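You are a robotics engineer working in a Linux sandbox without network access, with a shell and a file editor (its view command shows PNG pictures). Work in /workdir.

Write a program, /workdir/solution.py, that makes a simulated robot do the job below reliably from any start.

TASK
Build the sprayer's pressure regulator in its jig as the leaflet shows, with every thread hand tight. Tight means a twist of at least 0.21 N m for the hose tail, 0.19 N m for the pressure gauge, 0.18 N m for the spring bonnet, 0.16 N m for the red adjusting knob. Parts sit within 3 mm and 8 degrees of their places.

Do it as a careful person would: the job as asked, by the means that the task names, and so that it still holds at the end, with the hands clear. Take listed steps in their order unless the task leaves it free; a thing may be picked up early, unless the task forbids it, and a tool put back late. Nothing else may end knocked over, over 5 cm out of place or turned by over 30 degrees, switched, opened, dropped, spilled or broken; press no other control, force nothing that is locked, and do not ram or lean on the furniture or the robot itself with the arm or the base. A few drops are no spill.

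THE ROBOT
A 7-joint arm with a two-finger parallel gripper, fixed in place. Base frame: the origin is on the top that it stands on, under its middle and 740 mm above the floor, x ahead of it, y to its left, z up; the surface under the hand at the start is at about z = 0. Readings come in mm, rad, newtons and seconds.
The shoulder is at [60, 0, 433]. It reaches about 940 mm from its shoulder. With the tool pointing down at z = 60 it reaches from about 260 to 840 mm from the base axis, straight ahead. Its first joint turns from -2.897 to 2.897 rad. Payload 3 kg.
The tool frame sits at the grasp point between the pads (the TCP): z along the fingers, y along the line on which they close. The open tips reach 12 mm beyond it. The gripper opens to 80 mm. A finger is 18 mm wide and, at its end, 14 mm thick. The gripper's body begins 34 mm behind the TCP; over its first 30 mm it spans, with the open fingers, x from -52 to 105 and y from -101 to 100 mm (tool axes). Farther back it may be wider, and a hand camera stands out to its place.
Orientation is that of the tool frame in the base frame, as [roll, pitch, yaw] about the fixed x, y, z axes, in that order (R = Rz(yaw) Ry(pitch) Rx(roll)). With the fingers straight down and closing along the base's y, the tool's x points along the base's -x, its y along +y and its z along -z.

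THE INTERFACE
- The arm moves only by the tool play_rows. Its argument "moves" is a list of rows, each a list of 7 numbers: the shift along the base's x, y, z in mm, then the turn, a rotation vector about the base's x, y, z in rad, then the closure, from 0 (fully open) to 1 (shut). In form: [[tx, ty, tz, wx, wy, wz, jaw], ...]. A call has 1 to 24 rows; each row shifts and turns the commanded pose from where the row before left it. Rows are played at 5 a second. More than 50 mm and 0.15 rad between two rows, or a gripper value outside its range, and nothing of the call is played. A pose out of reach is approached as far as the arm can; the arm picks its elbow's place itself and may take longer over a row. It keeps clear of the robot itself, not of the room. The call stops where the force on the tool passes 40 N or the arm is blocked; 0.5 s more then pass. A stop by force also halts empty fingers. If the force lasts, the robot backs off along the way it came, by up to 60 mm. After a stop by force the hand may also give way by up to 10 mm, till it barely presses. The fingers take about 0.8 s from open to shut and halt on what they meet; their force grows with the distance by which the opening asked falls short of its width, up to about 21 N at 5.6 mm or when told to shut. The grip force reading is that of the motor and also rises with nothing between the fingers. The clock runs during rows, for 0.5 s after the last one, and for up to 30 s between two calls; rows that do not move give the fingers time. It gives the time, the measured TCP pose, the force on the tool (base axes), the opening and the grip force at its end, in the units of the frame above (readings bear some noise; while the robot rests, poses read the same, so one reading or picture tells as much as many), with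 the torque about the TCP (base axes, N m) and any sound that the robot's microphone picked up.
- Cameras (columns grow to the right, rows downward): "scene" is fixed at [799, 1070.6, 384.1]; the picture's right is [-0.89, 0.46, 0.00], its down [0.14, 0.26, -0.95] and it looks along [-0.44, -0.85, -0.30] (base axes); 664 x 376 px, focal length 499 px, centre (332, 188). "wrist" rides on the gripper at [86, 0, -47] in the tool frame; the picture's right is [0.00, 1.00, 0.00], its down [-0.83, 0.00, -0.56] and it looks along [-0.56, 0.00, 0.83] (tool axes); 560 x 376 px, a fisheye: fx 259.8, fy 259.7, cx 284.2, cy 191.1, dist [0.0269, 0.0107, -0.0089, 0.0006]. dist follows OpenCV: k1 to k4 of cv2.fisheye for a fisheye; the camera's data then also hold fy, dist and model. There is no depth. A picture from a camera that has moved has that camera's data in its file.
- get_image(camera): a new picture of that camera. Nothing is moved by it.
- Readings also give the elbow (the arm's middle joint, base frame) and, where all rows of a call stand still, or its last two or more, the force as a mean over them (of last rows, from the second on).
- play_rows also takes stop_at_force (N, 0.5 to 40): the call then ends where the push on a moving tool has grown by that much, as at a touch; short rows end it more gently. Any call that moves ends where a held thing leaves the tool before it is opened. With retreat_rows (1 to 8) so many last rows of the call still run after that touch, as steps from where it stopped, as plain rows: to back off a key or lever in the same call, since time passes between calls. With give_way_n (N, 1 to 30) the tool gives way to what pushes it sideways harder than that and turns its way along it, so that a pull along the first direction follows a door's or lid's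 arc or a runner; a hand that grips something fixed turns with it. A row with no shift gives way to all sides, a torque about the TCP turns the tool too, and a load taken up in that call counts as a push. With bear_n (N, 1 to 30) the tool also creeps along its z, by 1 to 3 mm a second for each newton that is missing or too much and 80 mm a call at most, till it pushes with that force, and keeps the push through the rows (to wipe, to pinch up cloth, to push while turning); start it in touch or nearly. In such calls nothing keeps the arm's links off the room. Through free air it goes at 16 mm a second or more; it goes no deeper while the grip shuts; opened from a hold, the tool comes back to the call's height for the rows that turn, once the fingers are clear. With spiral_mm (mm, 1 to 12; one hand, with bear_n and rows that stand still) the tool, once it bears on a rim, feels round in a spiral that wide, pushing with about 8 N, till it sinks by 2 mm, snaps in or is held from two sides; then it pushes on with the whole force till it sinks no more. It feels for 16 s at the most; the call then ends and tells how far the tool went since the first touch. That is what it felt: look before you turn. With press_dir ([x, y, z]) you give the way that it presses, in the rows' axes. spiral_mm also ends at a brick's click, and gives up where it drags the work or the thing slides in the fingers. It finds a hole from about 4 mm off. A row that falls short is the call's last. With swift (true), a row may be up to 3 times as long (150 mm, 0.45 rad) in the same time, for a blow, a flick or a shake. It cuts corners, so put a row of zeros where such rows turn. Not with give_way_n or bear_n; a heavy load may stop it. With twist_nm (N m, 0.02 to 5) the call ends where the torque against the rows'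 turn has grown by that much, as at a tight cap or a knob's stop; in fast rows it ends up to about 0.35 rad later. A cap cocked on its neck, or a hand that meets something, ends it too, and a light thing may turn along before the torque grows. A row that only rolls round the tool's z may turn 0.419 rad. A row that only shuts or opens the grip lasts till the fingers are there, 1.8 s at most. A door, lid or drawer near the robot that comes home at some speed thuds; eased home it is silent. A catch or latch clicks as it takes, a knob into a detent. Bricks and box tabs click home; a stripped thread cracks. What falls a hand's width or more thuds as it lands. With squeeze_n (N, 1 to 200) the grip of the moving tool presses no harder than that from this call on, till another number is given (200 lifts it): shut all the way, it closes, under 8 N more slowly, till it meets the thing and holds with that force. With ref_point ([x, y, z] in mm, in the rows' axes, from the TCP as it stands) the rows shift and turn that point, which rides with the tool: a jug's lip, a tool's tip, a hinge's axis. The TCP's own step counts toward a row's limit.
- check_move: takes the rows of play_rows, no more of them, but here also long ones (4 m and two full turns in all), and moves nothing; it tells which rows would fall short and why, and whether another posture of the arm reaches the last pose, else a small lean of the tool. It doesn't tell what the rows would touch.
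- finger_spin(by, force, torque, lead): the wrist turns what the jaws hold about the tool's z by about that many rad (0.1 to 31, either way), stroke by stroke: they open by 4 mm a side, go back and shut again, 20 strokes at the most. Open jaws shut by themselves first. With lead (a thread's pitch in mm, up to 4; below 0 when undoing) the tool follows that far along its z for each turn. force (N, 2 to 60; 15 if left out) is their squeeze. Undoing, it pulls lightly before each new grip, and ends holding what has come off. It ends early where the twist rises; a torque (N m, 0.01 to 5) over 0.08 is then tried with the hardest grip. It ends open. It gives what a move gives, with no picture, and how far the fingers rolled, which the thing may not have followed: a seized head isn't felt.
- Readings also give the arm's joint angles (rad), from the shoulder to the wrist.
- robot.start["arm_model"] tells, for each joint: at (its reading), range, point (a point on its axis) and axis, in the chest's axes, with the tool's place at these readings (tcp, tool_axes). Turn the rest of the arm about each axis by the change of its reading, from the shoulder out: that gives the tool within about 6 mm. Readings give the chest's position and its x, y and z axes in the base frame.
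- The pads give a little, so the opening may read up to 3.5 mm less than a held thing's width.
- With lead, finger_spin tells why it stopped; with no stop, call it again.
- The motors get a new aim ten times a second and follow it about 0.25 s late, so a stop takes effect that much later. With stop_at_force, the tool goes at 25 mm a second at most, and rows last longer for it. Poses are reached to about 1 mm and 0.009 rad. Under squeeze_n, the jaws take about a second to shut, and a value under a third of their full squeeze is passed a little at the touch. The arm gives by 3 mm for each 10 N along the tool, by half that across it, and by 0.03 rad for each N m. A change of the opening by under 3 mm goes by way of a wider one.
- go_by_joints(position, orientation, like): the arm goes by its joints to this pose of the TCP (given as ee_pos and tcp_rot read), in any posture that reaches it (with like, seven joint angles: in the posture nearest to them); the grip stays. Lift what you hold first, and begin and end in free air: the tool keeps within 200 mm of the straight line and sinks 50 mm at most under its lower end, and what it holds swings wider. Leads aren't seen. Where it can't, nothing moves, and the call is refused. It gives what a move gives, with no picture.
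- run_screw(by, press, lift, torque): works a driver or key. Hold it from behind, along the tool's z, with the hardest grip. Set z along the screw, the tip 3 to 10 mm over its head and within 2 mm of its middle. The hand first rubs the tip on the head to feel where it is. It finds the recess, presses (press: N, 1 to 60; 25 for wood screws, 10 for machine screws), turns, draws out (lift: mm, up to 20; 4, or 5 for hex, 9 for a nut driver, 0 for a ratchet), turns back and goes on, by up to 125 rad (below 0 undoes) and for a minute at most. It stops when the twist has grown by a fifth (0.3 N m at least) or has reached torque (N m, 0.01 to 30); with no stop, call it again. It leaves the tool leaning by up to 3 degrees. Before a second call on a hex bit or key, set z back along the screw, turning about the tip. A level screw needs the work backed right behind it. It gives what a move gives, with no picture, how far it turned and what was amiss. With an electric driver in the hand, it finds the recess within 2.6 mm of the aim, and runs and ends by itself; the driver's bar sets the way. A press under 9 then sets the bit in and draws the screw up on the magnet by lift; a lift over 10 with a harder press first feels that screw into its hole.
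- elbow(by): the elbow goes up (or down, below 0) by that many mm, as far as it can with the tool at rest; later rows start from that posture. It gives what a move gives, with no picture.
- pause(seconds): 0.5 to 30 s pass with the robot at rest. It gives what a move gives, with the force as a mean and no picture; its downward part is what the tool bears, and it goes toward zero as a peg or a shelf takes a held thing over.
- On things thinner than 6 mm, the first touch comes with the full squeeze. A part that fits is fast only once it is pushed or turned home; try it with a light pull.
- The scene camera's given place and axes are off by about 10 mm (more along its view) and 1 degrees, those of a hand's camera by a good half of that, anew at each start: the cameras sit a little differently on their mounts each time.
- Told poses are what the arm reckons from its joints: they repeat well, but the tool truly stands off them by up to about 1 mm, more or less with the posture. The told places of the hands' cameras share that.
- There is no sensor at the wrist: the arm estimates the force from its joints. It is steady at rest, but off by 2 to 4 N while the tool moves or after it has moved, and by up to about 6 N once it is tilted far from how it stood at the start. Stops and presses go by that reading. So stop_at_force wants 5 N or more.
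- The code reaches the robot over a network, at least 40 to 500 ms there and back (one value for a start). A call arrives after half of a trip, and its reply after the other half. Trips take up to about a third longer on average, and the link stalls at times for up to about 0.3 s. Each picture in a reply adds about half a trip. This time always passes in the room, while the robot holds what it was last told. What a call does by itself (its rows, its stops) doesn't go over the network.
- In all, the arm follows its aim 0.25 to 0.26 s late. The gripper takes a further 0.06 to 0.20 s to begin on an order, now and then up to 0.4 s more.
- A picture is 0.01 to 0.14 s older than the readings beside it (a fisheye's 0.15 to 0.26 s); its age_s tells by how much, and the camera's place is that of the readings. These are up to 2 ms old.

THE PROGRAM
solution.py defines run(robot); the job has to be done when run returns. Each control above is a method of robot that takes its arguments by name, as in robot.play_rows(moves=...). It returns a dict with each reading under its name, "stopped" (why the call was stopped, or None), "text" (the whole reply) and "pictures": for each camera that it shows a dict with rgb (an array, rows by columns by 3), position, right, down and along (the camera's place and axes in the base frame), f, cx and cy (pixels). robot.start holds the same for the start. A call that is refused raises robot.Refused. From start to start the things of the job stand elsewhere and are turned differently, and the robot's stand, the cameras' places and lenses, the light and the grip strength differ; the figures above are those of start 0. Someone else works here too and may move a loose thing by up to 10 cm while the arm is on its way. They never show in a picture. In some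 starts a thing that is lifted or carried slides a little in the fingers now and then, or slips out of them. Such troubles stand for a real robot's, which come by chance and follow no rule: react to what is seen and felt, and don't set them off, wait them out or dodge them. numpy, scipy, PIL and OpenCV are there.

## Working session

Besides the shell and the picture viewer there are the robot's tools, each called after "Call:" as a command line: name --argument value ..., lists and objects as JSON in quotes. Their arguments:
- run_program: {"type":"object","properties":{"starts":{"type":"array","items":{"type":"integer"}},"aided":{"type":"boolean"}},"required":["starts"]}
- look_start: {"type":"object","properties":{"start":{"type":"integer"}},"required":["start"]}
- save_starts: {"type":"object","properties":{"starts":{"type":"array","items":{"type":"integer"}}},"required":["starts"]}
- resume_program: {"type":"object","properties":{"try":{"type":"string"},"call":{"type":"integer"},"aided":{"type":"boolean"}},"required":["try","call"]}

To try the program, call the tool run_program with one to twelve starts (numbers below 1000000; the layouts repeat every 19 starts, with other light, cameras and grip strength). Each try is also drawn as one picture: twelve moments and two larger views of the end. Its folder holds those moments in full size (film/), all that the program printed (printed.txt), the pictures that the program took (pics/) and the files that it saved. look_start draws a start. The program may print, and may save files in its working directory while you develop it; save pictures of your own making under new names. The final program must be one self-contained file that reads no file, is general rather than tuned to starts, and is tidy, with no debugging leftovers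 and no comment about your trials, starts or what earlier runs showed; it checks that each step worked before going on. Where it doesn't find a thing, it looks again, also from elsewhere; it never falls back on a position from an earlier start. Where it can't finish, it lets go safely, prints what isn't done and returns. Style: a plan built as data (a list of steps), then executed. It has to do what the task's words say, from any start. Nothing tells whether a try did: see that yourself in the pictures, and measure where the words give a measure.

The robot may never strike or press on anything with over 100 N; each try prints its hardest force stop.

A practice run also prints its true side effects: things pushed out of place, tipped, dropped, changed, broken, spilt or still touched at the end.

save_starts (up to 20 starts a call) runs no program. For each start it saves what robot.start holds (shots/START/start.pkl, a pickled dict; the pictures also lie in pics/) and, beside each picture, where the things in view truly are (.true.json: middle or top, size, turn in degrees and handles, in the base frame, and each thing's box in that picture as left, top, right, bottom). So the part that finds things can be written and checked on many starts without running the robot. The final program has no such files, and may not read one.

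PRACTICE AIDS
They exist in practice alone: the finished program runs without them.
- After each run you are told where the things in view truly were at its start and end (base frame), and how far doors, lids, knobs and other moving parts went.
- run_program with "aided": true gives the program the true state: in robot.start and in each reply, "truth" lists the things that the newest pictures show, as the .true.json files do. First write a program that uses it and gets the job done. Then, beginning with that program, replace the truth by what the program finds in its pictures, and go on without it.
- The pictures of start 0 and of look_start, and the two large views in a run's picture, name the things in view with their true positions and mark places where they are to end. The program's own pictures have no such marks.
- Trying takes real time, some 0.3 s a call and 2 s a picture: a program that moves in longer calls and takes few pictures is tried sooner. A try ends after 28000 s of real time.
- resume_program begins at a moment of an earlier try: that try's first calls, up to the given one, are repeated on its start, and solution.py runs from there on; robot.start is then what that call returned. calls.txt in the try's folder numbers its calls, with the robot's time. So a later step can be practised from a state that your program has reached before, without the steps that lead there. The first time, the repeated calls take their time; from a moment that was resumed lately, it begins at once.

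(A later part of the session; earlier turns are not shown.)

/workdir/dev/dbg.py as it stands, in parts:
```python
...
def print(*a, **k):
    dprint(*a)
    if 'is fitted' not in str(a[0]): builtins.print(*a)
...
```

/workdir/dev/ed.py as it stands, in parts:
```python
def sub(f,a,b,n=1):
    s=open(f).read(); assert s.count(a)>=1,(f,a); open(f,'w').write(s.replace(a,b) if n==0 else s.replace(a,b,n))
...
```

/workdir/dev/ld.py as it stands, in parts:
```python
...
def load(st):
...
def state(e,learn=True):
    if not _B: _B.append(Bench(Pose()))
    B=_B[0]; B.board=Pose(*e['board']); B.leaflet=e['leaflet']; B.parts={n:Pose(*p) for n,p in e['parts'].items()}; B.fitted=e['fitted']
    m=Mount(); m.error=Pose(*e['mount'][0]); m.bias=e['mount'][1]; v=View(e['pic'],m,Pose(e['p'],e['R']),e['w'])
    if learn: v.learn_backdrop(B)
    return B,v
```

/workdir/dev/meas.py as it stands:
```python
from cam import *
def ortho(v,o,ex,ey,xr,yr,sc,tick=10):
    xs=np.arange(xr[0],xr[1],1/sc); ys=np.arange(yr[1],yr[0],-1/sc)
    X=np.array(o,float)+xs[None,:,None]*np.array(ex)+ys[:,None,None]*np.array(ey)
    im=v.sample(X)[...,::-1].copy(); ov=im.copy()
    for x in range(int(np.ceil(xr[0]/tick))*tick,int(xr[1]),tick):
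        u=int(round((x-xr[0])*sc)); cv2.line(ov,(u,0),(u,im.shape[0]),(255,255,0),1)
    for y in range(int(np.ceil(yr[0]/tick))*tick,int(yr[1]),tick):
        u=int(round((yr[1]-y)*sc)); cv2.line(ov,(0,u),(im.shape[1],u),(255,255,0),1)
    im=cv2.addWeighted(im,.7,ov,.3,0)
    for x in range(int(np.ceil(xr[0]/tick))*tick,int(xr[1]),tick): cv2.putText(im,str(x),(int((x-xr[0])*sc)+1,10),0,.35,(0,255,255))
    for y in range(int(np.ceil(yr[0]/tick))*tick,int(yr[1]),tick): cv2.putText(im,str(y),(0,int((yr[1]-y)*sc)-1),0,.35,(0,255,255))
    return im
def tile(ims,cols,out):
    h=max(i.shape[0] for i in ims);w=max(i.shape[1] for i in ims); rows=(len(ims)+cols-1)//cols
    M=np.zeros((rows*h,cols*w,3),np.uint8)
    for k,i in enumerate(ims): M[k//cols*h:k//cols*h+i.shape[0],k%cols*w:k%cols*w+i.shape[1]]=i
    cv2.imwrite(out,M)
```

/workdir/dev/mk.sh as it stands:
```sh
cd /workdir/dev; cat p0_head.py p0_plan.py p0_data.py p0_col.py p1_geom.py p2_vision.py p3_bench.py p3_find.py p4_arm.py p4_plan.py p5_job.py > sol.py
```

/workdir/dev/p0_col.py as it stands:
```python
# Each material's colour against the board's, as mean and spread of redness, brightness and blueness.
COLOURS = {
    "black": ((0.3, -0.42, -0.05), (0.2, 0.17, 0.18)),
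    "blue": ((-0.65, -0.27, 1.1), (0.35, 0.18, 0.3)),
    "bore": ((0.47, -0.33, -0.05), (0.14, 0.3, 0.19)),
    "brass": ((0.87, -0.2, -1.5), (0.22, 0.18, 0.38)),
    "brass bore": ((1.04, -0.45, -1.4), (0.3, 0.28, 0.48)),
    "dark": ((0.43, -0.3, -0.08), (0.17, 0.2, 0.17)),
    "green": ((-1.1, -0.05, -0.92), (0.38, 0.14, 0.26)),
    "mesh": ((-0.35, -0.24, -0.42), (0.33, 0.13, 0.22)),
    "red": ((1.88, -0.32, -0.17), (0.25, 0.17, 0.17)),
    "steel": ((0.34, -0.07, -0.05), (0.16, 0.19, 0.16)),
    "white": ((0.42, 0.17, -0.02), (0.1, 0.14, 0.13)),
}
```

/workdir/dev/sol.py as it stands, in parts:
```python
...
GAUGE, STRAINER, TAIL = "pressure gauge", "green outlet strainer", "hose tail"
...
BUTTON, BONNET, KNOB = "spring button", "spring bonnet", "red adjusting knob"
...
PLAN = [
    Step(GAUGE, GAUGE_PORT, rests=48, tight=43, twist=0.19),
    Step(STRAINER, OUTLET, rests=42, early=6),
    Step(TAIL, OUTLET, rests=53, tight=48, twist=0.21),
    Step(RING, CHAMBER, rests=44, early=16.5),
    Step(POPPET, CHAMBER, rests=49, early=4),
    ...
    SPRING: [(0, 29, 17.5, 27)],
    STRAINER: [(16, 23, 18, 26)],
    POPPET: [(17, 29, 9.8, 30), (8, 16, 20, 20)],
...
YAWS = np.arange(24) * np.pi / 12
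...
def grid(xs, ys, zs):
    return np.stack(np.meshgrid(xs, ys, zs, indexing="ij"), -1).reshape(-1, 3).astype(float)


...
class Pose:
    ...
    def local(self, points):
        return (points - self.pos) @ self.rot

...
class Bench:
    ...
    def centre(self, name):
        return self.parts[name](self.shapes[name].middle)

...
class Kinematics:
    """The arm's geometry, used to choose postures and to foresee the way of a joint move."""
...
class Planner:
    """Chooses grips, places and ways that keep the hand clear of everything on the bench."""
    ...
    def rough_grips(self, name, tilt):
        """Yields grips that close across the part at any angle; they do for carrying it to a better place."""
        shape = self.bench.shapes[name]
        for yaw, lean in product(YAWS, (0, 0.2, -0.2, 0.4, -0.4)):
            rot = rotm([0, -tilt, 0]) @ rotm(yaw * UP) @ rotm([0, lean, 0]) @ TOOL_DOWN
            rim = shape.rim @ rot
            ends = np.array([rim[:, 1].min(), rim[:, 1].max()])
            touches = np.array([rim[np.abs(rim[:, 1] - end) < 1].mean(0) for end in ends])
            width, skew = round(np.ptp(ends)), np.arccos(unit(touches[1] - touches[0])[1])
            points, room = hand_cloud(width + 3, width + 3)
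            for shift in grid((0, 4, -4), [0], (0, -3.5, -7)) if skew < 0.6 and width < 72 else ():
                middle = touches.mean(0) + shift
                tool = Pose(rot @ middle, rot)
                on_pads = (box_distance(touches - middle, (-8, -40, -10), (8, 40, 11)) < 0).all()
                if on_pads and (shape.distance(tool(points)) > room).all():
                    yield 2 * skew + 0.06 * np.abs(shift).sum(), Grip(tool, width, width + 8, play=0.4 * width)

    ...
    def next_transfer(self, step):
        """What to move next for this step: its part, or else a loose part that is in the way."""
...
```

```bash
cd /workdir/dev; cat p5_job.py; cat t31.py; cat ld.py
```

```text
# ---------------------------------------------------------------- the job

class Job:
    """Carries out the plan's steps and checks each of them."""

    # Poses of the tool over the board, with x pointing away from the robot: x, y, z, yaw, pitch.
    OVERVIEW = [(-170, -70, 200, 1.25, 0.25), (20, -70, 200, 1.25, 0), (210, -70, 200, 1.25, 0.25),
                (220, 0, 200, 0, 0.3), (210, 40, 200, -1.25, 0.25), (20, 40, 200, -1.25, 0.4),
                (-170, 40, 200, -1.25, 0.25), (-110, -30, 200, 0, 0.35)]
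    BODY_VIEWS = [(0, -10, 110, yaw, 0) for yaw in (-1.25, 0, 1.25)]
    OUTSKIRTS = [(-260, 60, 170, 2.8, 0.2), (-260, -130, 170, -1.9, 0.2), (-100, -200, 170, -1.5, 0.3),
                 (100, -200, 170, -1.5, 0.3), (280, -170, 170, -0.6, 0.2), (300, 70, 170, 0.3, 0.2),
                 (130, 110, 150, 1.5, 0.5), (-90, 110, 150, 1.5, 0.5)]

    def __init__(self, robot):
        self.robot, self.arm, self.mount = robot, Arm(robot), Mount()
        self.bench = Bench(Pose())
        self.planner = Planner(self.bench, Kinematics(robot.start))
        self.holding = self.held = None  # the part in the fingers, and its pose in the tool's frame
        self.astray = None  # the part that has last slipped out of them or failed to go in
        self.doubted = np.zeros(3)  # where a last look has missed a part

    # Moving

    def travel(self, tool):
        """Takes the hand, with what it holds, to a pose by a clear way."""
        arm, kinematics = self.arm, self.planner.kinematics
        goal, cloud = kinematics.posture(tool), hand_cloud(round(arm.width), round(arm.width))[0]
        if self.holding:
            cloud = np.r_[cloud, self.held(self.bench.shapes[self.holding].rim)]
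        for route in () if goal is None else self.planner.routes(arm.joints, goal, cloud, [self.holding]):
            for leg, joints in enumerate(route):
                try:
                    arm.swing(tool if joints is route[-1] else kinematics.forward(joints)[0], joints)
                except self.robot.Refused as refusal:
                    if leg:
                        raise Trouble("the arm refused a move") from refusal
                    break
                self.check_progress()
            else:
                arm.rest()
                return
        raise Trouble("there is no clear way for the arm")

    def check_progress(self):
        """Raises Trouble where the part has left the fingers or the last move was stopped."""
        self.check_held()
        if self.arm.stopped:
            raise Trouble(f"the arm was stopped: {self.arm.stopped}")

    def check_held(self):
        if self.holding and (self.arm.width < 4 or "left the" in str(self.arm.stopped)):
            self.astray, self.holding, under = self.holding, None, self.arm.pose(self.held.pos)
            self.bench.parts[self.astray] = Pose([*under[:2], self.bench.floor(under)])
            raise Trouble(f"the {self.astray} slipped out of the fingers")

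    def rise(self, height=HOVER):
        self.arm.line(self.arm.pose.moved(height * UP), 10)

    def release(self, opening):
        """Opens the fingers and lifts the hand; a lying part first comes to rest between them."""
        pose = self.bench.parts[self.holding] = self.arm.pose @ self.held
        self.holding = None
        if pose.tilt > 0.7:
            self.arm.open_to(self.arm.width + 4)
            self.arm.rest(24)
        self.arm.open_to(opening)
        self.rise()
        self.arm.open_to(80)

    def let_go(self):
        """Sets down what the hand holds and takes the hand up and clear."""
        arm = self.arm
        if self.holding:
            self.rise(30)
            pose = arm.pose @ self.held
            lowest = pose(self.bench.shapes[self.holding].rim)[:, 2].min()
            grip = Grip(self.held.inverse(), round(arm.width), round(arm.width) + 10)
            goals = [pose.moved(spot - [*pose.pos[:2], lowest]) for spot in self.planner.free_spots(self.holding)]
            goal = min(goals, key=lambda option: self.planner.strain(option, grip, [self.holding], 9))
            with suppress(Trouble):
                self.travel((goal @ grip.tool).moved(HOVER * UP))
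        if self.holding:
            arm.line(arm.pose.moved(-arm.pose.pos[2] * UP), 3, stop_at_force=6)
            self.release(arm.width + 10)
        elif arm.closure:
            arm.open_to(arm.width + 8)
            self.rise()
            arm.open_to(80)

    def withdraw(self):
        try:
            self.travel(self.planner.home())
        except Trouble:
            self.rise(100)

    # Looking

    def snap(self):
        picture = self.robot.get_image(camera="wrist")["pictures"]["wrist"]
        return View(picture, self.mount, self.arm.pose, self.arm.width)

    def tour(self, wishes):
        """Takes a picture from near each wished viewpoint that the arm gets to."""
        views = []
        for tool in filter(None, (self.planner.viewpoint(*wish) for wish in wishes)):
            with suppress(Trouble):
                self.travel(tool)
                views.append(self.snap())
                views[-1].learn_backdrop(self.bench)
        return views

    def scan(self, stations):
        board = self.bench.board
        out = np.sign(board.rot[:, 0] @ board.pos)
        return self.tour((board([out * x, y, z]), bearing(out * board.rot[:, 0]) + out * yaw, pitch, 0)
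                         for x, y, z, yaw, pitch in stations)

    def look_round(self, place, distance=70):
        turns = (-1.3, 0.7, 2.7) if self.arm.joints[6] > -0.7 else (2.7, 0.7, -1.3)
        ahead = bearing(place - SHOULDER) + 0.5 * self.planner.shake()
        return self.tour((place, ahead + turn, 0.1, distance) for turn in turns)

    def find_board(self):
        """Spots the board from where the hand stands, with the wrist turned if need be."""
        pictures, arm = self.robot.start["pictures"], self.arm
        views = [View(pictures["wrist"], self.mount, arm.pose, arm.width)]
        score, self.bench.board = spot_board(views)
        for turn in (1.3, 1.3, 1.3):
            if score < 1.2:
                arm.line(arm.pose.turned(turn * UP, arm.pose.pos), 20)
                views.append(self.snap())
                score, self.bench.board = spot_board([*views, View(pictures["scene"], Mount())])
        if score < 0.8:
            raise Trouble("the board is not in sight")
        return views

    def survey(self):
        """Calibrates the camera and finds the body, the leaflet and the parts."""
        bench, first = self.bench, self.find_board()
        for _ in range(3):
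            views = self.scan(self.OVERVIEW)
            bench.board = spot_board(first + views)[1]
            close = self.scan(self.BODY_VIEWS)
            views += close
            spots = calibrate(first + views, self.mount)
            bench.board = spot_board(views)[1]
            if close and bench.measure_board(close) > 0.4:
                break
        else:
            raise Trouble("the regulator's body was not found")
        bench.measure_leaflet(spots)
        for view in views:
            view.learn_backdrop(bench)
        for alike in ([BONNET], [GAUGE], [KNOB], [TAIL], [SPRING], [STRAINER], [POPPET], [RING, BUTTON]):
            bench.parts.update({name: found.pose for name, found in bench.search(alike, views).items()})

    def leads(self, name):
        """Yields places where a part may be, from ever wider searches."""
        bench = self.bench
        last = bench.centre(name)
        yield last
        if np.linalg.norm(bench.centre(name) - last) > 10:
            yield bench.centre(name)
        for look in (partial(self.look_round, last, 170), partial(self.scan, self.OVERVIEW + self.BODY_VIEWS),
                     partial(self.scan, self.OUTSKIRTS)):
            views = look()
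            sightings = [bench.identify(name, place, views) for place in bench.likely_places(name, views, 6)]
            for sighting in sorted(sightings, reverse=True)[:2]:
                if sighting.rating > LIKELY[name]:
                    bench.parts[name] = sighting.pose
                    yield bench.centre(name)

    def locate(self, name):
        """Looks closely at a loose part, and searches for it if it is not where it was."""
        bench = self.bench
        last, best = bench.parts[name], Sighting(0.85 * SURE[name], None)
        for place in self.leads(name):
            views = self.look_round(place)
            if len(views) > 1:
                best = max(best, bench.confirm(name, place, views))
            if best.rating > SURE[name]:
                break
        bench.parts[name] = best.pose or last
        if not best.pose:
            raise Trouble(f"the {name} is nowhere to be seen")
        bench.follow_neighbours(name, views)

    def inspect(self, step, height):
        """Looks at the step's port; tells whether the part stands in it, upright, with its foot at the height."""
        bench, name = self.bench, step.part
        seat = Pose(bench.board([*step.port, height]))
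        views = self.look_round(seat(UP * bench.shapes[name].height), 55)
        if len(views) < 2:
            raise Trouble(f"the {name} cannot be inspected")
        best = bench.on_seat(name, seat, views)
        if best.rating < SURE_IN_PORT[name]:
            return False
        bench.parts[name] = best.pose
        x, y, z = best.pose.pos - seat.pos
        return np.hypot(x, y) < 2.8 and z < 2.4 and best.pose.tilt < 0.13

    def take_stock(self, step):
        """After a mishap, makes sure that the part before the step's is still in its place."""
        bench, earlier = self.bench, PLAN[PLAN.index(step) - 1]
        name, self.astray = self.astray, None
        if name != step.part and name in bench.loose():
            self.locate(name)
        if not earlier.twist and not self.inspect(earlier, earlier.rests):
            self.astray = bench.fitted.pop()

    def last_look(self, transfer):
        """Looks from just above the part; returns the pose to take it in, which follows a rolling part."""
        bench, name, start = self.bench, transfer.part, transfer.start
        view = self.snap()
        view.learn_backdrop(bench)
        across = unit(np.cross(UP, start.axis)) * start.lies
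        now = max(bench.rate(name, start.moved(roll * across), [view], STANDING)
                  for roll in (range(-20, 21, 5) if start.lies else [0]))
        rolled = start.moved((now.pose.pos - start.pos) @ across * across)
        if now.rating > LIKELY[name] and np.linalg.norm(now.pose.pos - rolled.pos) < 3.5:
            if np.linalg.norm(rolled.pos - start.pos) < 1:
                return start
            if self.planner.strain(rolled, transfer.grip, [name], 99) < 99:
                return rolled
        elif np.linalg.norm(start.pos - self.doubted) < 2:
            return start
        self.doubted = start.pos
        raise Trouble(f"the {name} is no longer where it was")

    def follow_slide(self):
        """Corrects the held pose where the part has slid between the fingers."""
        view = self.snap()
        self.held = view.tool.inverse() @ fit_in_hand(self.bench.shapes[self.holding], view.tool @ self.held, view)

    # Handling

    def pick(self, transfer):
        """Takes the part up."""
        arm, name, grip = self.arm, transfer.part, transfer.grip
        self.travel((transfer.start @ grip.tool).moved(HOVER * UP))
        start = self.last_look(transfer)
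        tool = start @ grip.tool
        arm.open_to(grip.opening)
        arm.settle(tool.moved(HOVER * UP))
        arm.line(tool, 5, stop_at_force=8)
        if np.linalg.norm(arm.pose.pos - tool.pos) > 3:
            raise Trouble(f"the hand did not get down to the {name}")
        if not arm.stopped:
            arm.settle(tool)
        arm.open_to(0)
        if not -4.5 - grip.play < arm.width - grip.width < 2.5:
            raise Trouble(f"the fingers missed the {name}")
        self.holding, self.held = name, arm.pose.inverse() @ start
        self.held.pos[1] = grip.tool.inverse().pos[1]
        self.rise()
        self.check_progress()

    def insert(self, step, goal):
        """Lowers the held part into its place; presses it lightly if it sticks, then feels for the hole."""
        def height():
            return arm.pose(self.held.pos)[2] - goal.pos[2]

        arm, hover = self.arm, self.arm.pose
        beyond = goal.moved(-(1.5 if step.early else 3) * UP)
        press = partial(arm.rest, 8, bear_n=8, press_dir=[0, 0, -1])
        for _ in range(2):
            self.follow_slide()
            arm.settle(goal.moved(max(height(), HOVER) * UP) @ self.held.inverse())
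            self.check_progress()
            lower = partial(arm.line, beyond @ self.held.inverse(), 2, stop_at_force=6)
            for move in (lower, press, partial(press, spiral_mm=3)):
                move()
                self.check_held()
                if height() < 1.8:
                    return
            self.rise(hover.pos[2] - arm.pose.pos[2])
            self.check_progress()
        self.astray = step.part
        raise Trouble(f"the {step.part} did not go in")

    def carry_out(self, transfer):
        """Moves a part as planned."""
        self.pick(transfer)
        tool = transfer.goal @ self.held.inverse()
        self.travel(tool.moved((HOVER + 8 * (transfer.part == BONNET)) * UP))
        if transfer.step:
            self.insert(transfer.step, transfer.goal)
        else:
            self.arm.line(tool.moved(-1.5 * UP), 3, stop_at_force=5)
            self.check_held()
        self.release(transfer.grip.opening)

    def bring(self, step):
        """Moves the step's part into its place or nearer to that, or else moves what is in its way."""
        self.locate(step.part)
        if self.astray and not self.bench.at_port(step):
            self.take_stock(step)
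            return
        transfer = self.planner.next_transfer(step)
        if transfer.part != step.part:
            self.locate(transfer.part)
            transfer = self.planner.next_transfer(step)
        self.carry_out(transfer)

    def screw(self, step, angle, torques):
        """Turns the set part on its thread, a run for each torque; tells whether two runs ended at their torque."""
        arm, bench = self.arm, self.bench
        height = bench.parts[step.part].pos[2] - bench.seat(step)[2]
        tool = self.planner.spin_grip(step, bench.parts).moved(height * UP)
        self.travel(tool.moved(HOVER * UP))
        arm.open_to(GRIP_BANDS[step.part][0][2] + 14)
        arm.line(tool, 5, stop_at_force=8)
        self.check_progress()
        arm.settle(tool)
        stops = list(islice((torque for torque in torques if arm.spin(angle, torque)), 2))
        self.let_go()
        return len(stops) == 2

    def tighten(self, step):
        """Screws the set part home, and undoes it again where the thread did not take it there."""
        if not self.screw(step, 25, np.add(step.twist, TWIST_RESERVES)):
            raise Trouble(f"the {step.part} did not get tight")
        if not self.inspect(step, step.tight):
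            self.screw(step, -25, [3 * step.twist] * 2)
            raise Trouble(f"the {step.part} got tight before it was home")

    def build(self):
        """Works through the plan, and tries again where something goes amiss."""
        bench, planner = self.bench, self.planner
        for _ in range(MOST_ROUNDS):
            step = next((step for step in PLAN if step.part not in bench.fitted), None)
            if step is None:
                return
            try:
                if not (bench.at_port(step) and self.inspect(step, step.rests)):
                    self.bring(step)
                    continue
                if step.twist:
                    self.tighten(step)
                bench.fitted.append(step.part)
                planner.setbacks = 0
                print(f"The {step.part} is fitted.")
            except Trouble as trouble:
                planner.setbacks += 1
                if planner.setbacks > MOST_SETBACKS:
                    raise
                print(f"Trying again, as {trouble}.")
                self.let_go()
        raise Trouble("the work does not get on")


def run(robot):
    job = Job(robot)
    try:
        job.survey()
        job.build()
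    except (Trouble, robot.Refused) as trouble:
        job.let_go()
        left = [step.part for step in PLAN if step.part not in job.bench.fitted]
        print(f"Stopped, as {trouble}. Not fitted: {', '.join(left)}.")
    job.withdraw()
from ld import *
S=pickle.load(open('../shots/0/start.pkl','rb')); K=Kinematics(S)
L=log('021_start204'); k=69; V=[state(e)[1] for e in L[k-3:k]]; B,_=state(L[k-1],False); st=PLAN[4]
t0=time.time(); s=B.on_seat(POPPET,Pose(B.board([*st.port,st.rests])),V); print(s.rating,np.degrees(s.pose.tilt),time.time()-t0)
B.parts[POPPET]=s.pose; P=Planner(B,K); t=P.next_transfer(st); print(t.part,t.step,t.grip.width,t.grip.tool.pos,B.board.local(t.goal.pos),np.degrees((t.start@t.grip.tool).tilt),np.degrees((t.goal@t.grip.tool).tilt))
import pickle,glob,numpy as np,cv2,time,sys
from meas import tile
import sol
from sol import *
np.set_printoptions(precision=2,suppress=True,linewidth=200)
LAY=pickle.load(open('layouts.pkl','rb')); CAL=pickle.load(open('cal.pkl','rb'))
FILES={int(f.split('start')[1].split('/')[0]):f for f in sorted(glob.glob('../runs/007_*/e.pkl')+glob.glob('../runs/009_*/e.pkl'))}
def load(st):
    S=pickle.load(open(FILES[st],'rb')); c=CAL[st]; m=Mount(); m.error=Pose(c[0],c[1]); m.bias=c[2]
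    B=Bench(Pose(c[3],c[4])); B.leaflet=c[5]; V=[]
    T={n:dict(t) for n,t in LAY[S[0]['layout']].items()}
    for s in S:
        v=View(s['pic'],m,Pose(s['p'],s['R']),s['w']); v.tag=s['tag']
        for t in s['truth']: T[t['name']]=t
        v.T=dict(T); V.append(v)
    return B,V
def tpose(B,t):
    sh=B.shapes[t['name']]; p=np.array(t['centre'],float); p[2]=B.floor(p); return Pose(p)
def draw(v,sh,pose,size=220,edges=True,rad=None):
    c=v.project(pose(sh.middle)); r=(rad or sh.reach*1.15)/np.linalg.norm(pose(sh.middle)-v.pose.pos)*265; k=size/2/r
    M=np.array([[k,0,size/2-k*c[0]],[0,k,size/2-k*c[1]]]); im=cv2.warpAffine(v.rgb[...,::-1],M,(size,size),flags=cv2.INTER_CUBIC)
    im=np.clip(im*1.0,0,255).astype(np.uint8)
    if edges:
        P,_,w=sh.seen_edges(pose.local(v.pose.pos))
        for u,ww in zip(v.project(pose(P))@M[:,:2].T+M[:,2],w): cv2.circle(im,tuple(np.round(u*4).astype(int)),3,(255,0,255) if ww>.5 else (0,255,255),-1,cv2.LINE_AA,2)
    return im[::-1,::-1].copy()
def log(run):
    f=open(glob.glob('../runs/%s*/log.pkl'%run if '_' not in run else '../runs/%s/log.pkl'%run)[0],'rb'); L=[]
    while True:
        try: L.append(pickle.load(f))
        except EOFError: return L
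_B=[]
def state(e,learn=True):
    if not _B: _B.append(Bench(Pose()))
    B=_B[0]; B.board=Pose(*e['board']); B.leaflet=e['leaflet']; B.parts={n:Pose(*p) for n,p in e['parts'].items()}; B.fitted=e['fitted']
    m=Mount(); m.error=Pose(*e['mount'][0]); m.bias=e['mount'][1]; v=View(e['pic'],m,Pose(e['p'],e['R']),e['w'])
    if learn: v.learn_backdrop(B)
    return B,v
```

```bash
cd /workdir/dev; cat > t40.py <<'E'
from ld import *
S=pickle.load(open('../shots/0/start.pkl','rb')); K=Kinematics(S)
for f,name in (('211',STRAINER),('227',BUTTON),('223',BUTTON)):
    L=pickle.load(open('/tmp/022_start%s.pkl'%f,'rb')); V=[state(e)[1] for e in L[:3]]; B,_=state(L[3],False)
    st=next(s for s in PLAN if s.part==name); p=B.parts[name]
    print(f,name,B.board.local(B.centre(name)),np.degrees(p.tilt),B.board.rot.T@p.axis,B.fitted, 'leaflet',B.leaflet, 'board',B.board.pos)
    P=Planner(B,K)
    try:
        t=P.next_transfer(st); print(t.part,t.step,t.grip)
    except Trouble as e: print(e)
E
python t40.py; cat p3_bench.py
```

```text
211 green outlet strainer [  0.68 159.05  11.26] 179.99997836732334 [-0.  0. -1.] ['pressure gauge'] leaflet [174.98   0.02   0.56] board [155.83 551.33   0.41]
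there is no room to take the green outlet strainer
227 spring button [27.66  2.84 47.32] 50.900940722886716 [ 0.77 -0.05  0.63] ['pressure gauge', 'green outlet strainer', 'hose tail', 'steel seat ring', 'white valve poppet', 'blue valve spring'] leaflet [183.65   0.01   0.56] board [450.25 129.9    0.24]
there is no room to take the spring button
223 spring button [  0.54 -10.5   95.53] 0.9797218057809576 [ 0.01 -0.01  1.  ] ['pressure gauge', 'green outlet strainer', 'hose tail', 'steel seat ring', 'white valve poppet', 'blue valve spring'] leaflet [180.71  -0.03   0.57] board [480.46 225.67   0.62]
spring button Step(part='spring button', port=(0, -10), rests=88, early=3, into='blue valve spring', tight=0, twist=0) Grip(tool=<sol.Pose object at 0x7f07b414a210>, width=19, opening=31, play=0)

# ---------------------------------------------------------------- the bench

class Trouble(Exception):
    """A step did not work."""


@dataclass(order=True)
class Sighting:
    rating: float
    pose: Pose = field(compare=False)


class Bench:
    """What is known of the work place: the board, the leaflet and where each part is."""

    def __init__(self, board):
        self.board, self.board_colour = board, np.zeros(3)
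        self.leaflet = np.array([165.0, 0.0, 0.55])
        self.middle = np.array([*CHAMBER, 60.0])
        self.shapes = {name: Shape(outline) for name, outline in OUTLINES.items()}
        self.ports = [(Shape(outline), Pose((*place, 0))) for place, outline in PORTS.items()]
        self.parts, self.fitted = {}, []

    def seen_edges(self, eye):
        """The edges of the body's three ports, in the board's frame."""
        edges = [(pose, *shape.seen_edges(pose.local(eye))) for shape, pose in self.ports]
        return map(np.concatenate, zip(*((pose(points), tangents, weights)
                                         for pose, points, tangents, weights in edges)))

    def measure_board(self, views):
        """Sets the board's pose exactly from the ports; returns how well they match."""
        slack = [10, 10, 1, 1e-4, 1e-4, 0.1]
        fits = [fit_edges(self, self.board.moved(shift), views, slack, (4, 2.5, 1.5, 1.0, 0.8))
                for shift in grid((-5, 0, 5), (-5, 0, 5), [0])]
        self.board, match = max(fits, key=lambda fit: fit[1])
        return match

    def measure_leaflet(self, spots):
        """Fits the leaflet's plane, y = a + b x + c z in the board's frame."""
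        x, y, z = self.board.local(spots).T
        on = (np.abs(y - 178 - 0.57 * z) < 35) & (z > 8) & (z < 270)
        if on.sum() >= 12:
            terms = np.c_[np.ones(on.sum()), x[on], z[on]]
            self.leaflet = least_squares(lambda k: terms @ k - y[on], self.leaflet, loss="soft_l1").x

    def leaflet_distance(self, local):
        a, b, c = self.leaflet
        return (a + b * local[..., 0] + c * local[..., 2] - local[..., 1]) / np.hypot(1, c)

    def floor(self, points):
        """The height of the table, the board, the jig or the body under the points."""
        flat = self.board.local(points)[..., :2]
        tops = [high[2] * (box_distance(flat, low[:2], high[:2]) < 0) for low, high in (BOARD, *JIG, *BODY, *PORT_TOPS)]
        return self.board.pos[2] + np.max(tops, axis=0)

    def surfaces(self, eye, rays):
        """What each ray meets: 0 nothing of use, 1 board, 2 table, 3 leaflet, 4 jig, 5 lettering."""
        def crosses(box, height, frame=self.board, margin=0):
            (x, y, _), (low, high) = np.moveaxis(hit(height, frame), -1, 0), box
            return (x > low[0] - margin) & (x < high[0] + margin) & (y > low[1] - margin) & (y < high[1] + margin)

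        @lru_cache(maxsize=None)
        def hit(height, frame):
            return frame.local(eye + rays * ((height - eye[2]) / np.minimum(rays[..., 2:], -1e-3)))

        in_stand = [crosses(STAND[0], height, Pose()) & (eye[2] > height) for height in (68, 100)]
        in_jig = [crosses(box, height, margin=3) for box in (*JIG, *BODY, *PORT_TOPS)
                  for height in (box[1][2] - 13, box[1][2])]
        return np.select([np.any(in_stand, 0) | (rays[..., 2] > -0.05), np.any(in_jig, 0), crosses(LETTERING, 14),
                          crosses(BOARD, 14), self.leaflet_distance(hit(0, self.board)) < 0], [0, 4, 5, 1, 3], 2)

    def distance(self, points, without=(), within=25):
        """How far each point is from everything on the bench, exact up to the given distance."""
        local = self.board.local(points)
        nearest = np.minimum(local[..., 2], self.leaflet_distance(local))
        for cloud, boxes in ((local, [BOARD, *JIG, *BODY, *HOLDERS]), (points, STAND)):
            low, high = bounds(cloud, within)
            for box in boxes:
                if (low < box[1]).all() and (high > box[0]).all():
                    nearest = np.minimum(nearest, box_distance(cloud, *box))
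        nearest = np.minimum(nearest, solids_distance(local, self.ports, within))
        return np.minimum(nearest, self.part_distance(points, without, within))

    def part_distance(self, points, without, within=25):
        solids = [(self.shapes[name], pose) for name, pose in self.parts.items() if name not in without]
        return solids_distance(points, solids, within)

    def screen(self, name):
        """A test for the points of this part that other things hide from an eye."""
        def hidden(points, eye):
            steps = np.geomspace(3, 70, 10)[:, None, None]
            return self.distance(points + steps * unit(eye - points), self.kin(name), 0).min(0) < 0
        return hidden
```

```bash
cd /workdir/dev; cp sol.py sol_v5.py; mkdir -p bak5; cp p*.py bak5/; cat ed.py; python - <<'E'
from ed import *
sub('p0_data.py','STRAINER: [(16, 23, 18, 26)],','STRAINER: [(16, 23, 18, 26), (0, 15, 11.5, 2)],')
sub('p4_plan.py','product(YAWS, (0, 0.2, -0.2, 0.4, -0.4)):','product(YAWS, np.linspace(-0.8, 0.8, 9)):')
sub('p4_plan.py','grid((0, 4, -4), [0], (0, -3.5, -7))','grid((0, 4, -4), [0], (0, -3.5, -7, -9.5))')
E
sh mk.sh; time python t40.py
```

```text
def sub(f,a,b,n=1):
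    s=open(f).read(); assert s.count(a)>=1,(f,a); open(f,'w').write(s.replace(a,b) if n==0 else s.replace(a,b,n))
def between(f,a,b,new):
    s=open(f).read(); i=s.index(a); j=s.index(b,i+1) if b else len(s); open(f,'w').write(s[:i]+new+s[j:])
211 green outlet strainer [  0.68 159.05  11.26] 179.99997836732334 [-0.  0. -1.] ['pressure gauge'] leaflet [174.98   0.02   0.56] board [155.83 551.33   0.41]
green outlet strainer None Grip(tool=<sol.Pose object at 0x7ff125daa1b0>, width=11.5, opening=23.5, play=0)
227 spring button [27.66  2.84 47.32] 50.900940722886716 [ 0.77 -0.05  0.63] ['pressure gauge', 'green outlet strainer', 'hose tail', 'steel seat ring', 'white valve poppet', 'blue valve spring'] leaflet [183.65   0.01   0.56] board [450.25 129.9    0.24]
there is no room to take the spring button
223 spring button [  0.54 -10.5   95.53] 0.9797218057809576 [ 0.01 -0.01  1.  ] ['pressure gauge', 'green outlet strainer', 'hose tail', 'steel seat ring', 'white valve poppet', 'blue valve spring'] leaflet [180.71  -0.03   0.57] board [480.46 225.67   0.62]
spring button Step(part='spring button', port=(0, -10), rests=88, early=3, into='blue valve spring', tight=0, twist=0) Grip(tool=<sol.Pose object at 0x7ff125d56bd0>, width=19, opening=31, play=0)
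real	1m13.075s
user	1m12.751s
sys	0m0.389s
```

```bash
cd /workdir/dev; cp bak5/p4_plan.py .; sh mk.sh; python lint.py; diff sol.py sol_v5.py; cp sol.py ../solution.py; grep -n "truth\|open(\|pickle\|imwrite" ../solution.py; md5sum ../solution.py
```

```text
unused def run 1597
86c86
<     STRAINER: [(16, 23, 18, 26), (0, 15, 11.5, 2)],
---
>     STRAINER: [(16, 23, 18, 26)],
e931b850ead80f290d81a9c59d878209  ../solution.py
```

Call:
run_program --starts '[304,305,306,307,308,309,310,311]'

```text
start 304: the program ran to its end; ended at 1278 s after 452 calls; force stops 0; side effects: none; picture: runs/023_start304/film.png
truly, at the start (base frame, mm): steel seat ring middle [461.0, 445.0, 20.0], turned -22.0 degrees; white valve poppet middle [379.0, 423.0, 15.0], turned -39.0 degrees; blue valve spring middle [618.0, 390.0, 29.0], turned 143.0 degrees; spring button middle [578.0, 274.0, 22.0], turned 167.0 degrees; green outlet strainer middle [632.0, 562.0, 26.0], turned 161.0 degrees; hose tail middle [502.0, 571.0, 24.0], turned 30.0 degrees; pressure gauge middle [384.0, 193.0, 34.0], turned -126.0 degrees; spring bonnet middle [377.0, 105.0, 47.0], turned 101.0 degrees; red adjusting knob middle [495.0, 168.0, 33.0], turned -32.0 degrees; regulator body middle [482.0, 296.0, 39.0], turned -135.0 degrees; regulator board middle [481.0, 297.0, 16.0], turned -135.0 degrees
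truly, at the end (base frame, mm): hose tail middle [518.0, 347.0, 72.0], turned -40.0 degrees; pressure gauge middle [430.0, 260.0, 63.0], turned -122.0 degrees; spring bonnet middle [474.0, 303.0, 85.0], turned 135.0 degrees; red adjusting knob middle [474.0, 303.0, 124.0], turned 3.0 degrees; regulator body middle [482.0, 296.0, 39.0], turned -135.0 degrees; regulator board middle [481.0, 297.0, 16.0], turned -135.0 degrees; regulator leaflet middle [683.0, 122.0, 133.0], turned -136.0 degrees
The pressure gauge is fitted.
The green outlet strainer is fitted.
The hose tail is fitted.
The steel seat ring is fitted.
The white valve poppet is fitted.
The blue valve spring is fitted.
The spring button is fitted.
The spring bonnet is fitted.
The red adjusting knob is fitted.

start 305: the program ran to its end; ended at 1465 s after 502 calls; force stops 0; side effects: none; picture: runs/023_start305/film.png
truly, at the start (base frame, mm): steel seat ring middle [30.0, 404.0, 20.0], turned -116.0 degrees; white valve poppet middle [295.0, 233.0, 15.0], turned -113.0 degrees; blue valve spring middle [203.0, 579.0, 29.0], turned -32.0 degrees; spring button middle [213.0, 516.0, 22.0], turned -151.0 degrees; green outlet strainer middle [325.0, 382.0, 26.0], turned -114.0 degrees; hose tail middle [214.0, 109.0, 13.0], turned -122.0 degrees; pressure gauge middle [171.0, 324.0, 34.0], turned -151.0 degrees; spring bonnet middle [259.0, 625.0, 47.0], turned -68.0 degrees; red adjusting knob middle [430.0, 651.0, 33.0], turned -165.0 degrees; regulator body middle [261.0, 446.0, 39.0], turned 45.0 degrees; regulator board middle [262.0, 446.0, 16.0], turned 45.0 degrees; regulator leaflet middle [60.0, 632.0, 133.0], turned 43.0 degrees
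truly, at the end (base frame, mm): hose tail middle [224.0, 395.0, 72.0], turned 11.0 degrees; pressure gauge middle [313.0, 482.0, 63.0], turned -108.0 degrees; spring bonnet middle [268.0, 438.0, 85.0], turned -100.0 degrees; red adjusting knob middle [268.0, 438.0, 124.0], turned -121.0 degrees; regulator body middle [261.0, 446.0, 39.0], turned 45.0 degrees; regulator board middle [262.0, 445.0, 16.0], turned 45.0 degrees; regulator leaflet middle [60.0, 632.0, 133.0], turned 43.0 degrees
The pressure gauge is fitted.
The green outlet strainer is fitted.
The hose tail is fitted.
The steel seat ring is fitted.
The white valve poppet is fitted.
The blue valve spring is fitted.
The spring button is fitted.
The spring bonnet is fitted.
The red adjusting knob is fitted.

start 306: the program ran to its end; ended at 1449 s after 535 calls; force stops 0; side effects: none; picture: runs/023_start306/film.png
truly, at the start (base frame, mm): steel seat ring middle [247.0, 498.0, 20.0], turned -69.0 degrees; white valve poppet middle [274.0, 439.0, 15.0], turned 176.0 degrees; blue valve spring middle [277.0, 583.0, 29.0], turned 87.0 degrees; spring button middle [124.0, 314.0, 22.0], turned -102.0 degrees; green outlet strainer middle [202.0, 393.0, 26.0], turned -144.0 degrees; hose tail middle [153.0, 647.0, 38.0], turned -7.0 degrees; pressure gauge middle [283.0, 730.0, 34.0], turned -50.0 degrees; spring bonnet middle [346.0, 683.0, 47.0], turned 169.0 degrees; red adjusting knob middle [253.0, 800.0, 33.0], turned -107.0 degrees; regulator body middle [155.0, 552.0, 39.0], turned 45.0 degrees; regulator board middle [155.0, 552.0, 16.0], turned 45.0 degrees
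truly, at the end (base frame, mm): hose tail middle [119.0, 501.0, 72.0], turned 140.0 degrees; pressure gauge middle [207.0, 588.0, 63.0], turned 27.0 degrees; spring bonnet middle [163.0, 544.0, 85.0], turned -117.0 degrees; red adjusting knob middle [163.0, 544.0, 124.0], turned -102.0 degrees; regulator body middle [155.0, 552.0, 39.0], turned 45.0 degrees; regulator board middle [156.0, 552.0, 16.0], turned 45.0 degrees; regulator leaflet middle [-101.0, 679.0, 133.0], turned 46.0 degrees
The pressure gauge is fitted.
Trying again, as the green outlet strainer slipped out of the fingers.
The green outlet strainer is fitted.
The hose tail is fitted.
The steel seat ring is fitted.
The white valve poppet is fitted.
The blue valve spring is fitted.
The spring button is fitted.
The spring bonnet is fitted.
The red adjusting knob is fitted.

start 307: the program ran to its end; ended at 1399 s after 550 calls; force stops 0; side effects: none; picture: runs/023_start307/film.png
truly, at the start (base frame, mm): steel seat ring middle [368.0, 44.0, 20.0], turned 174.0 degrees; white valve poppet middle [627.0, 103.0, 29.0], turned 75.0 degrees; blue valve spring middle [725.0, 203.0, 29.0], turned 7.0 degrees; spring button middle [561.0, 116.0, 22.0], turned 55.0 degrees; green outlet strainer middle [370.0, 197.0, 26.0], turned 146.0 degrees; hose tail middle [612.0, 407.0, 38.0], turned 174.0 degrees; pressure gauge middle [361.0, 271.0, 20.0], turned 164.0 degrees; spring bonnet middle [427.0, 223.0, 47.0], turned -103.0 degrees; red adjusting knob middle [481.0, 41.0, 33.0], turned 124.0 degrees; regulator body middle [482.0, 155.0, 39.0], turned -135.0 degrees; regulator board middle [481.0, 155.0, 16.0], turned -135.0 degrees
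truly, at the end (base frame, mm): hose tail middle [517.0, 206.0, 72.0], turned -179.0 degrees; pressure gauge middle [430.0, 118.0, 63.0], turned -113.0 degrees; spring bonnet middle [473.0, 162.0, 85.0], turned -70.0 degrees; red adjusting knob middle [473.0, 162.0, 124.0], turned 84.0 degrees; regulator body middle [481.0, 154.0, 39.0], turned -135.0 degrees; regulator board middle [481.0, 155.0, 16.0], turned -135.0 degrees; regulator leaflet middle [652.0, -70.0, 133.0], turned -134.0 degrees
Trying again, as the pressure gauge slipped out of the fingers.
The pressure gauge is fitted.
The green outlet strainer is fitted.
The hose tail is fitted.
The steel seat ring is fitted.
The white valve poppet is fitted.
The blue valve spring is fitted.
The spring button is fitted.
The spring bonnet is fitted.
The red adjusting knob is fitted.

start 308: the program ran to its end; ended at 1207 s after 460 calls; force stops 0; side effects: none; picture: runs/023_start308/film.png
truly, at the start (base frame, mm): steel seat ring middle [165.0, 679.0, 20.0], turned -103.0 degrees; white valve poppet middle [374.0, 681.0, 29.0], turned 148.0 degrees; blue valve spring middle [416.0, 597.0, 29.0], turned 57.0 degrees; spring button middle [164.0, 631.0, 22.0], turned 61.0 degrees; green outlet strainer middle [418.0, 450.0, 26.0], turned -18.0 degrees; hose tail middle [212.0, 547.0, 38.0], turned 9.0 degrees; pressure gauge middle [278.0, 211.0, 34.0], turned -126.0 degrees; spring bonnet middle [345.0, 321.0, 47.0], turned 156.0 degrees; red adjusting knob middle [416.0, 536.0, 33.0], turned -8.0 degrees; regulator leaflet middle [560.0, 500.0, 133.0], turned -90.0 degrees; regulator body middle [281.0, 500.0, 39.0], turned -90.0 degrees; regulator board middle [280.0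, 500.0, 16.0], turned -90.0 degrees
truly, at the end (base frame, mm): hose tail middle [270.0, 562.0, 72.0], turned -91.0 degrees; pressure gauge middle [270.0, 438.0, 63.0], turned -108.0 degrees; spring bonnet middle [270.0, 500.0, 85.0], turned -140.0 degrees; red adjusting knob middle [270.0, 500.0, 124.0], turned 69.0 degrees; regulator body middle [281.0, 500.0, 39.0], turned -90.0 degrees; regulator board middle [280.0, 500.0, 16.0], turned -90.0 degrees; regulator leaflet middle [560.0, 500.0, 133.0], turned -90.0 degrees
The pressure gauge is fitted.
The green outlet strainer is fitted.
The hose tail is fitted.
The steel seat ring is fitted.
The white valve poppet is fitted.
The blue valve spring is fitted.
The spring button is fitted.
The spring bonnet is fitted.
The red adjusting knob is fitted.

start 309: the program ran to its end; ended at 1349 s after 481 calls; force stops 0; side effects: none; picture: runs/023_start309/film.png
truly, at the start (base frame, mm): steel seat ring middle [646.0, 152.0, 20.0], turned -4.0 degrees; white valve poppet middle [521.0, 100.0, 29.0], turned 44.0 degrees; blue valve spring middle [421.0, 19.0, 15.0], turned -117.0 degrees; spring button middle [499.0, 296.0, 22.0], turned -173.0 degrees; green outlet strainer middle [267.0, 203.0, 26.0], turned 9.0 degrees; hose tail middle [282.0, 307.0, 38.0], turned 143.0 degrees; pressure gauge middle [763.0, 81.0, 34.0], turned -36.0 degrees; spring bonnet middle [610.0, 313.0, 47.0], turned 156.0 degrees; red adjusting knob middle [535.0, 6.0, 19.0], turned -27.0 degrees; regulator leaflet middle [479.0, 457.0, 133.0], turned -2.0 degrees; regulator body middle [500.0, 181.0, 39.0], turned 0.0 degrees; regulator board middle [500.0, 180.0, 16.0], turned 0.0 degrees
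truly, at the end (base frame, mm): hose tail middle [438.0, 169.0, 72.0], turned 150.0 degrees; pressure gauge middle [562.0, 170.0, 63.0], turned -17.0 degrees; spring bonnet middle [500.0, 170.0, 85.0], turned 130.0 degrees; red adjusting knob middle [500.0, 170.0, 124.0], turned 25.0 degrees; regulator body middle [500.0, 181.0, 39.0], turned 0.0 degrees; regulator board middle [500.0, 180.0, 16.0], turned 0.0 degrees; regulator leaflet middle [479.0, 457.0, 133.0], turned -2.0 degrees
The pressure gauge is fitted.
The green outlet strainer is fitted.
The hose tail is fitted.
The steel seat ring is fitted.
The white valve poppet is fitted.
The blue valve spring is fitted.
The spring button is fitted.
The spring bonnet is fitted.
The red adjusting knob is fitted.

start 310: the program ran to its end; ended at 1368 s after 525 calls; force stops 0; side effects: none; picture: runs/023_start310/film.png
truly, at the start (base frame, mm): steel seat ring middle [611.0, 228.0, 20.0], turned 144.0 degrees; white valve poppet middle [703.0, 375.0, 29.0], turned 166.0 degrees; blue valve spring middle [410.0, 301.0, 29.0], turned 30.0 degrees; spring button middle [566.0, 524.0, 22.0], turned -94.0 degrees; green outlet strainer middle [511.0, 561.0, 12.0], turned -25.0 degrees; hose tail middle [395.0, 221.0, 38.0], turned 157.0 degrees; pressure gauge middle [610.0, 391.0, 34.0], turned -59.0 degrees; spring bonnet middle [530.0, 154.0, 47.0], turned -11.0 degrees; red adjusting knob middle [358.0, 342.0, 33.0], turned -132.0 degrees
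truly, at the end (base frame, mm): hose tail middle [517.0, 348.0, 72.0], turned -91.0 degrees; pressure gauge middle [430.0, 260.0, 63.0], turned -24.0 degrees; spring bonnet middle [474.0, 304.0, 85.0], turned 37.0 degrees; red adjusting knob middle [474.0, 304.0, 124.0], turned -101.0 degrees; regulator body middle [482.0, 296.0, 39.0], turned -135.0 degrees; regulator board middle [481.0, 297.0, 16.0], turned -135.0 degrees; regulator leaflet middle [707.0, 124.0, 133.0], turned -136.0 degrees
The pressure gauge is fitted.
The green outlet strainer is fitted.
The hose tail is fitted.
The steel seat ring is fitted.
The white valve poppet is fitted.
Trying again, as the blue valve spring is no longer where it was.
The blue valve spring is fitted.
The spring button is fitted.
The spring bonnet is fitted.
Trying again, as the red adjusting knob slipped out of the fingers.
The red adjusting knob is fitted.

start 311: the program ran to its end; ended at 1585 s after 563 calls; force stops 0; side effects: none; picture: runs/023_start311/film.png
truly, at the start (base frame, mm): steel seat ring middle [121.0, 561.0, 20.0], turned -85.0 degrees; white valve poppet middle [216.0, 373.0, 29.0], turned -35.0 degrees; blue valve spring middle [269.0, 590.0, 29.0], turned 134.0 degrees; spring button middle [177.0, 589.0, 22.0], turned 52.0 degrees; green outlet strainer middle [136.0, 294.0, 26.0], turned -149.0 degrees; hose tail middle [73.0, 421.0, 38.0], turned 79.0 degrees; pressure gauge middle [440.0, 629.0, 34.0], turned -21.0 degrees; spring bonnet middle [198.0, 641.0, 47.0], turned -163.0 degrees; red adjusting knob middle [239.0, 477.0, 33.0], turned 138.0 degrees; regulator body middle [190.0, 517.0, 39.0], turned 45.0 degrees; regulator board middle [191.0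, 516.0, 16.0], turned 45.0 degrees
truly, at the end (base frame, mm): hose tail middle [154.0, 465.0, 72.0], turned -15.0 degrees; pressure gauge middle [242.0, 553.0, 63.0], turned 48.0 degrees; spring bonnet middle [198.0, 509.0, 85.0], turned -93.0 degrees; red adjusting knob middle [198.0, 509.0, 124.0], turned 66.0 degrees; regulator body middle [190.0, 517.0, 39.0], turned 45.0 degrees; regulator board middle [191.0, 516.0, 16.0], turned 45.0 degrees; regulator leaflet middle [-25.0, 702.0, 133.0], turned 45.0 degrees
The pressure gauge is fitted.
The green outlet strainer is fitted.
The hose tail is fitted.
The steel seat ring is fitted.
The white valve poppet is fitted.
The blue valve spring is fitted.
The spring button is fitted.
The spring bonnet is fitted.
Trying again, as the red adjusting knob slipped out of the fingers.
The red adjusting knob is fitted.
```

View /workdir/runs/023_start311/film.png

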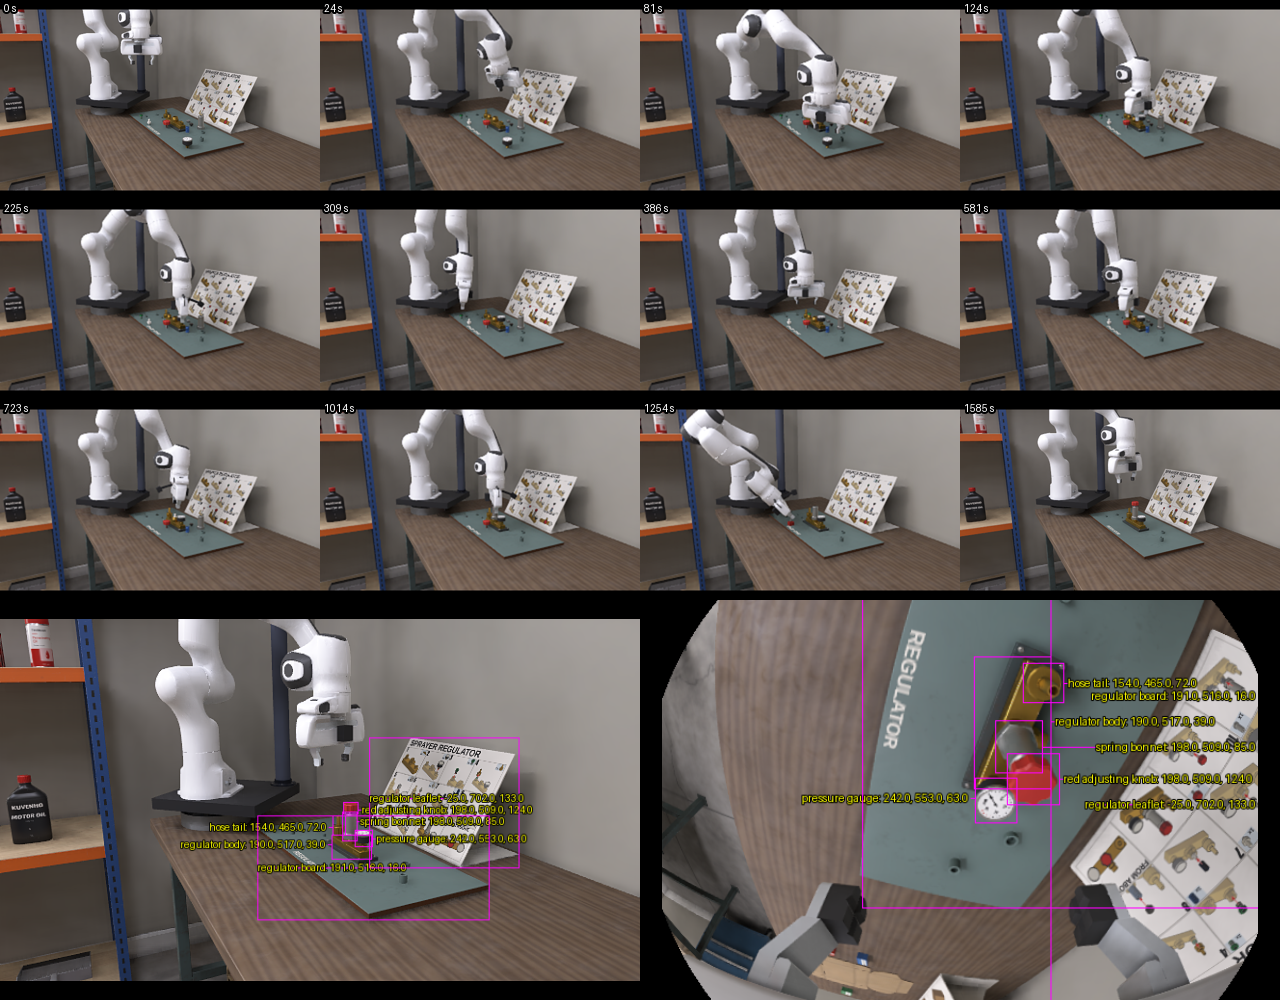

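```bash
cd /workdir/runs; ls 023_start311 023_start311/film; ls 023_start311/pics | wc -l; df -h /workdir | tail -1; grep -i "spin" 023_start311/calls.txt | cut -c1-200
```

```text
023_start311:
calls.txt
film
film.png
pics
printed.txt
solution.py

023_start311/film:
00_0s.png
01_24s.png
02_81s.png
03_124s.png
04_225s.png
05_309s.png
06_386s.png
07_581s.png
08_723s.png
09_1014s.png
10_1254s.png
11_1585s.png
228
/dev/vda        252G   11G   71G  13% /
75 225.3 s finger_spin
76 263.4 s finger_spin
77 276.7 s finger_spin
178 518.6 s finger_spin
179 542.6 s finger_spin
180 581.0 s finger_spin
392 1013.5 s finger_spin
393 1067.6 s finger_spin
394 1081.1 s finger_spin
546 1452.1 s finger_spin
547 1518.7 s finger_spin
548 1545.2 s finger_spin
549 1558.5 s finger_spin
```

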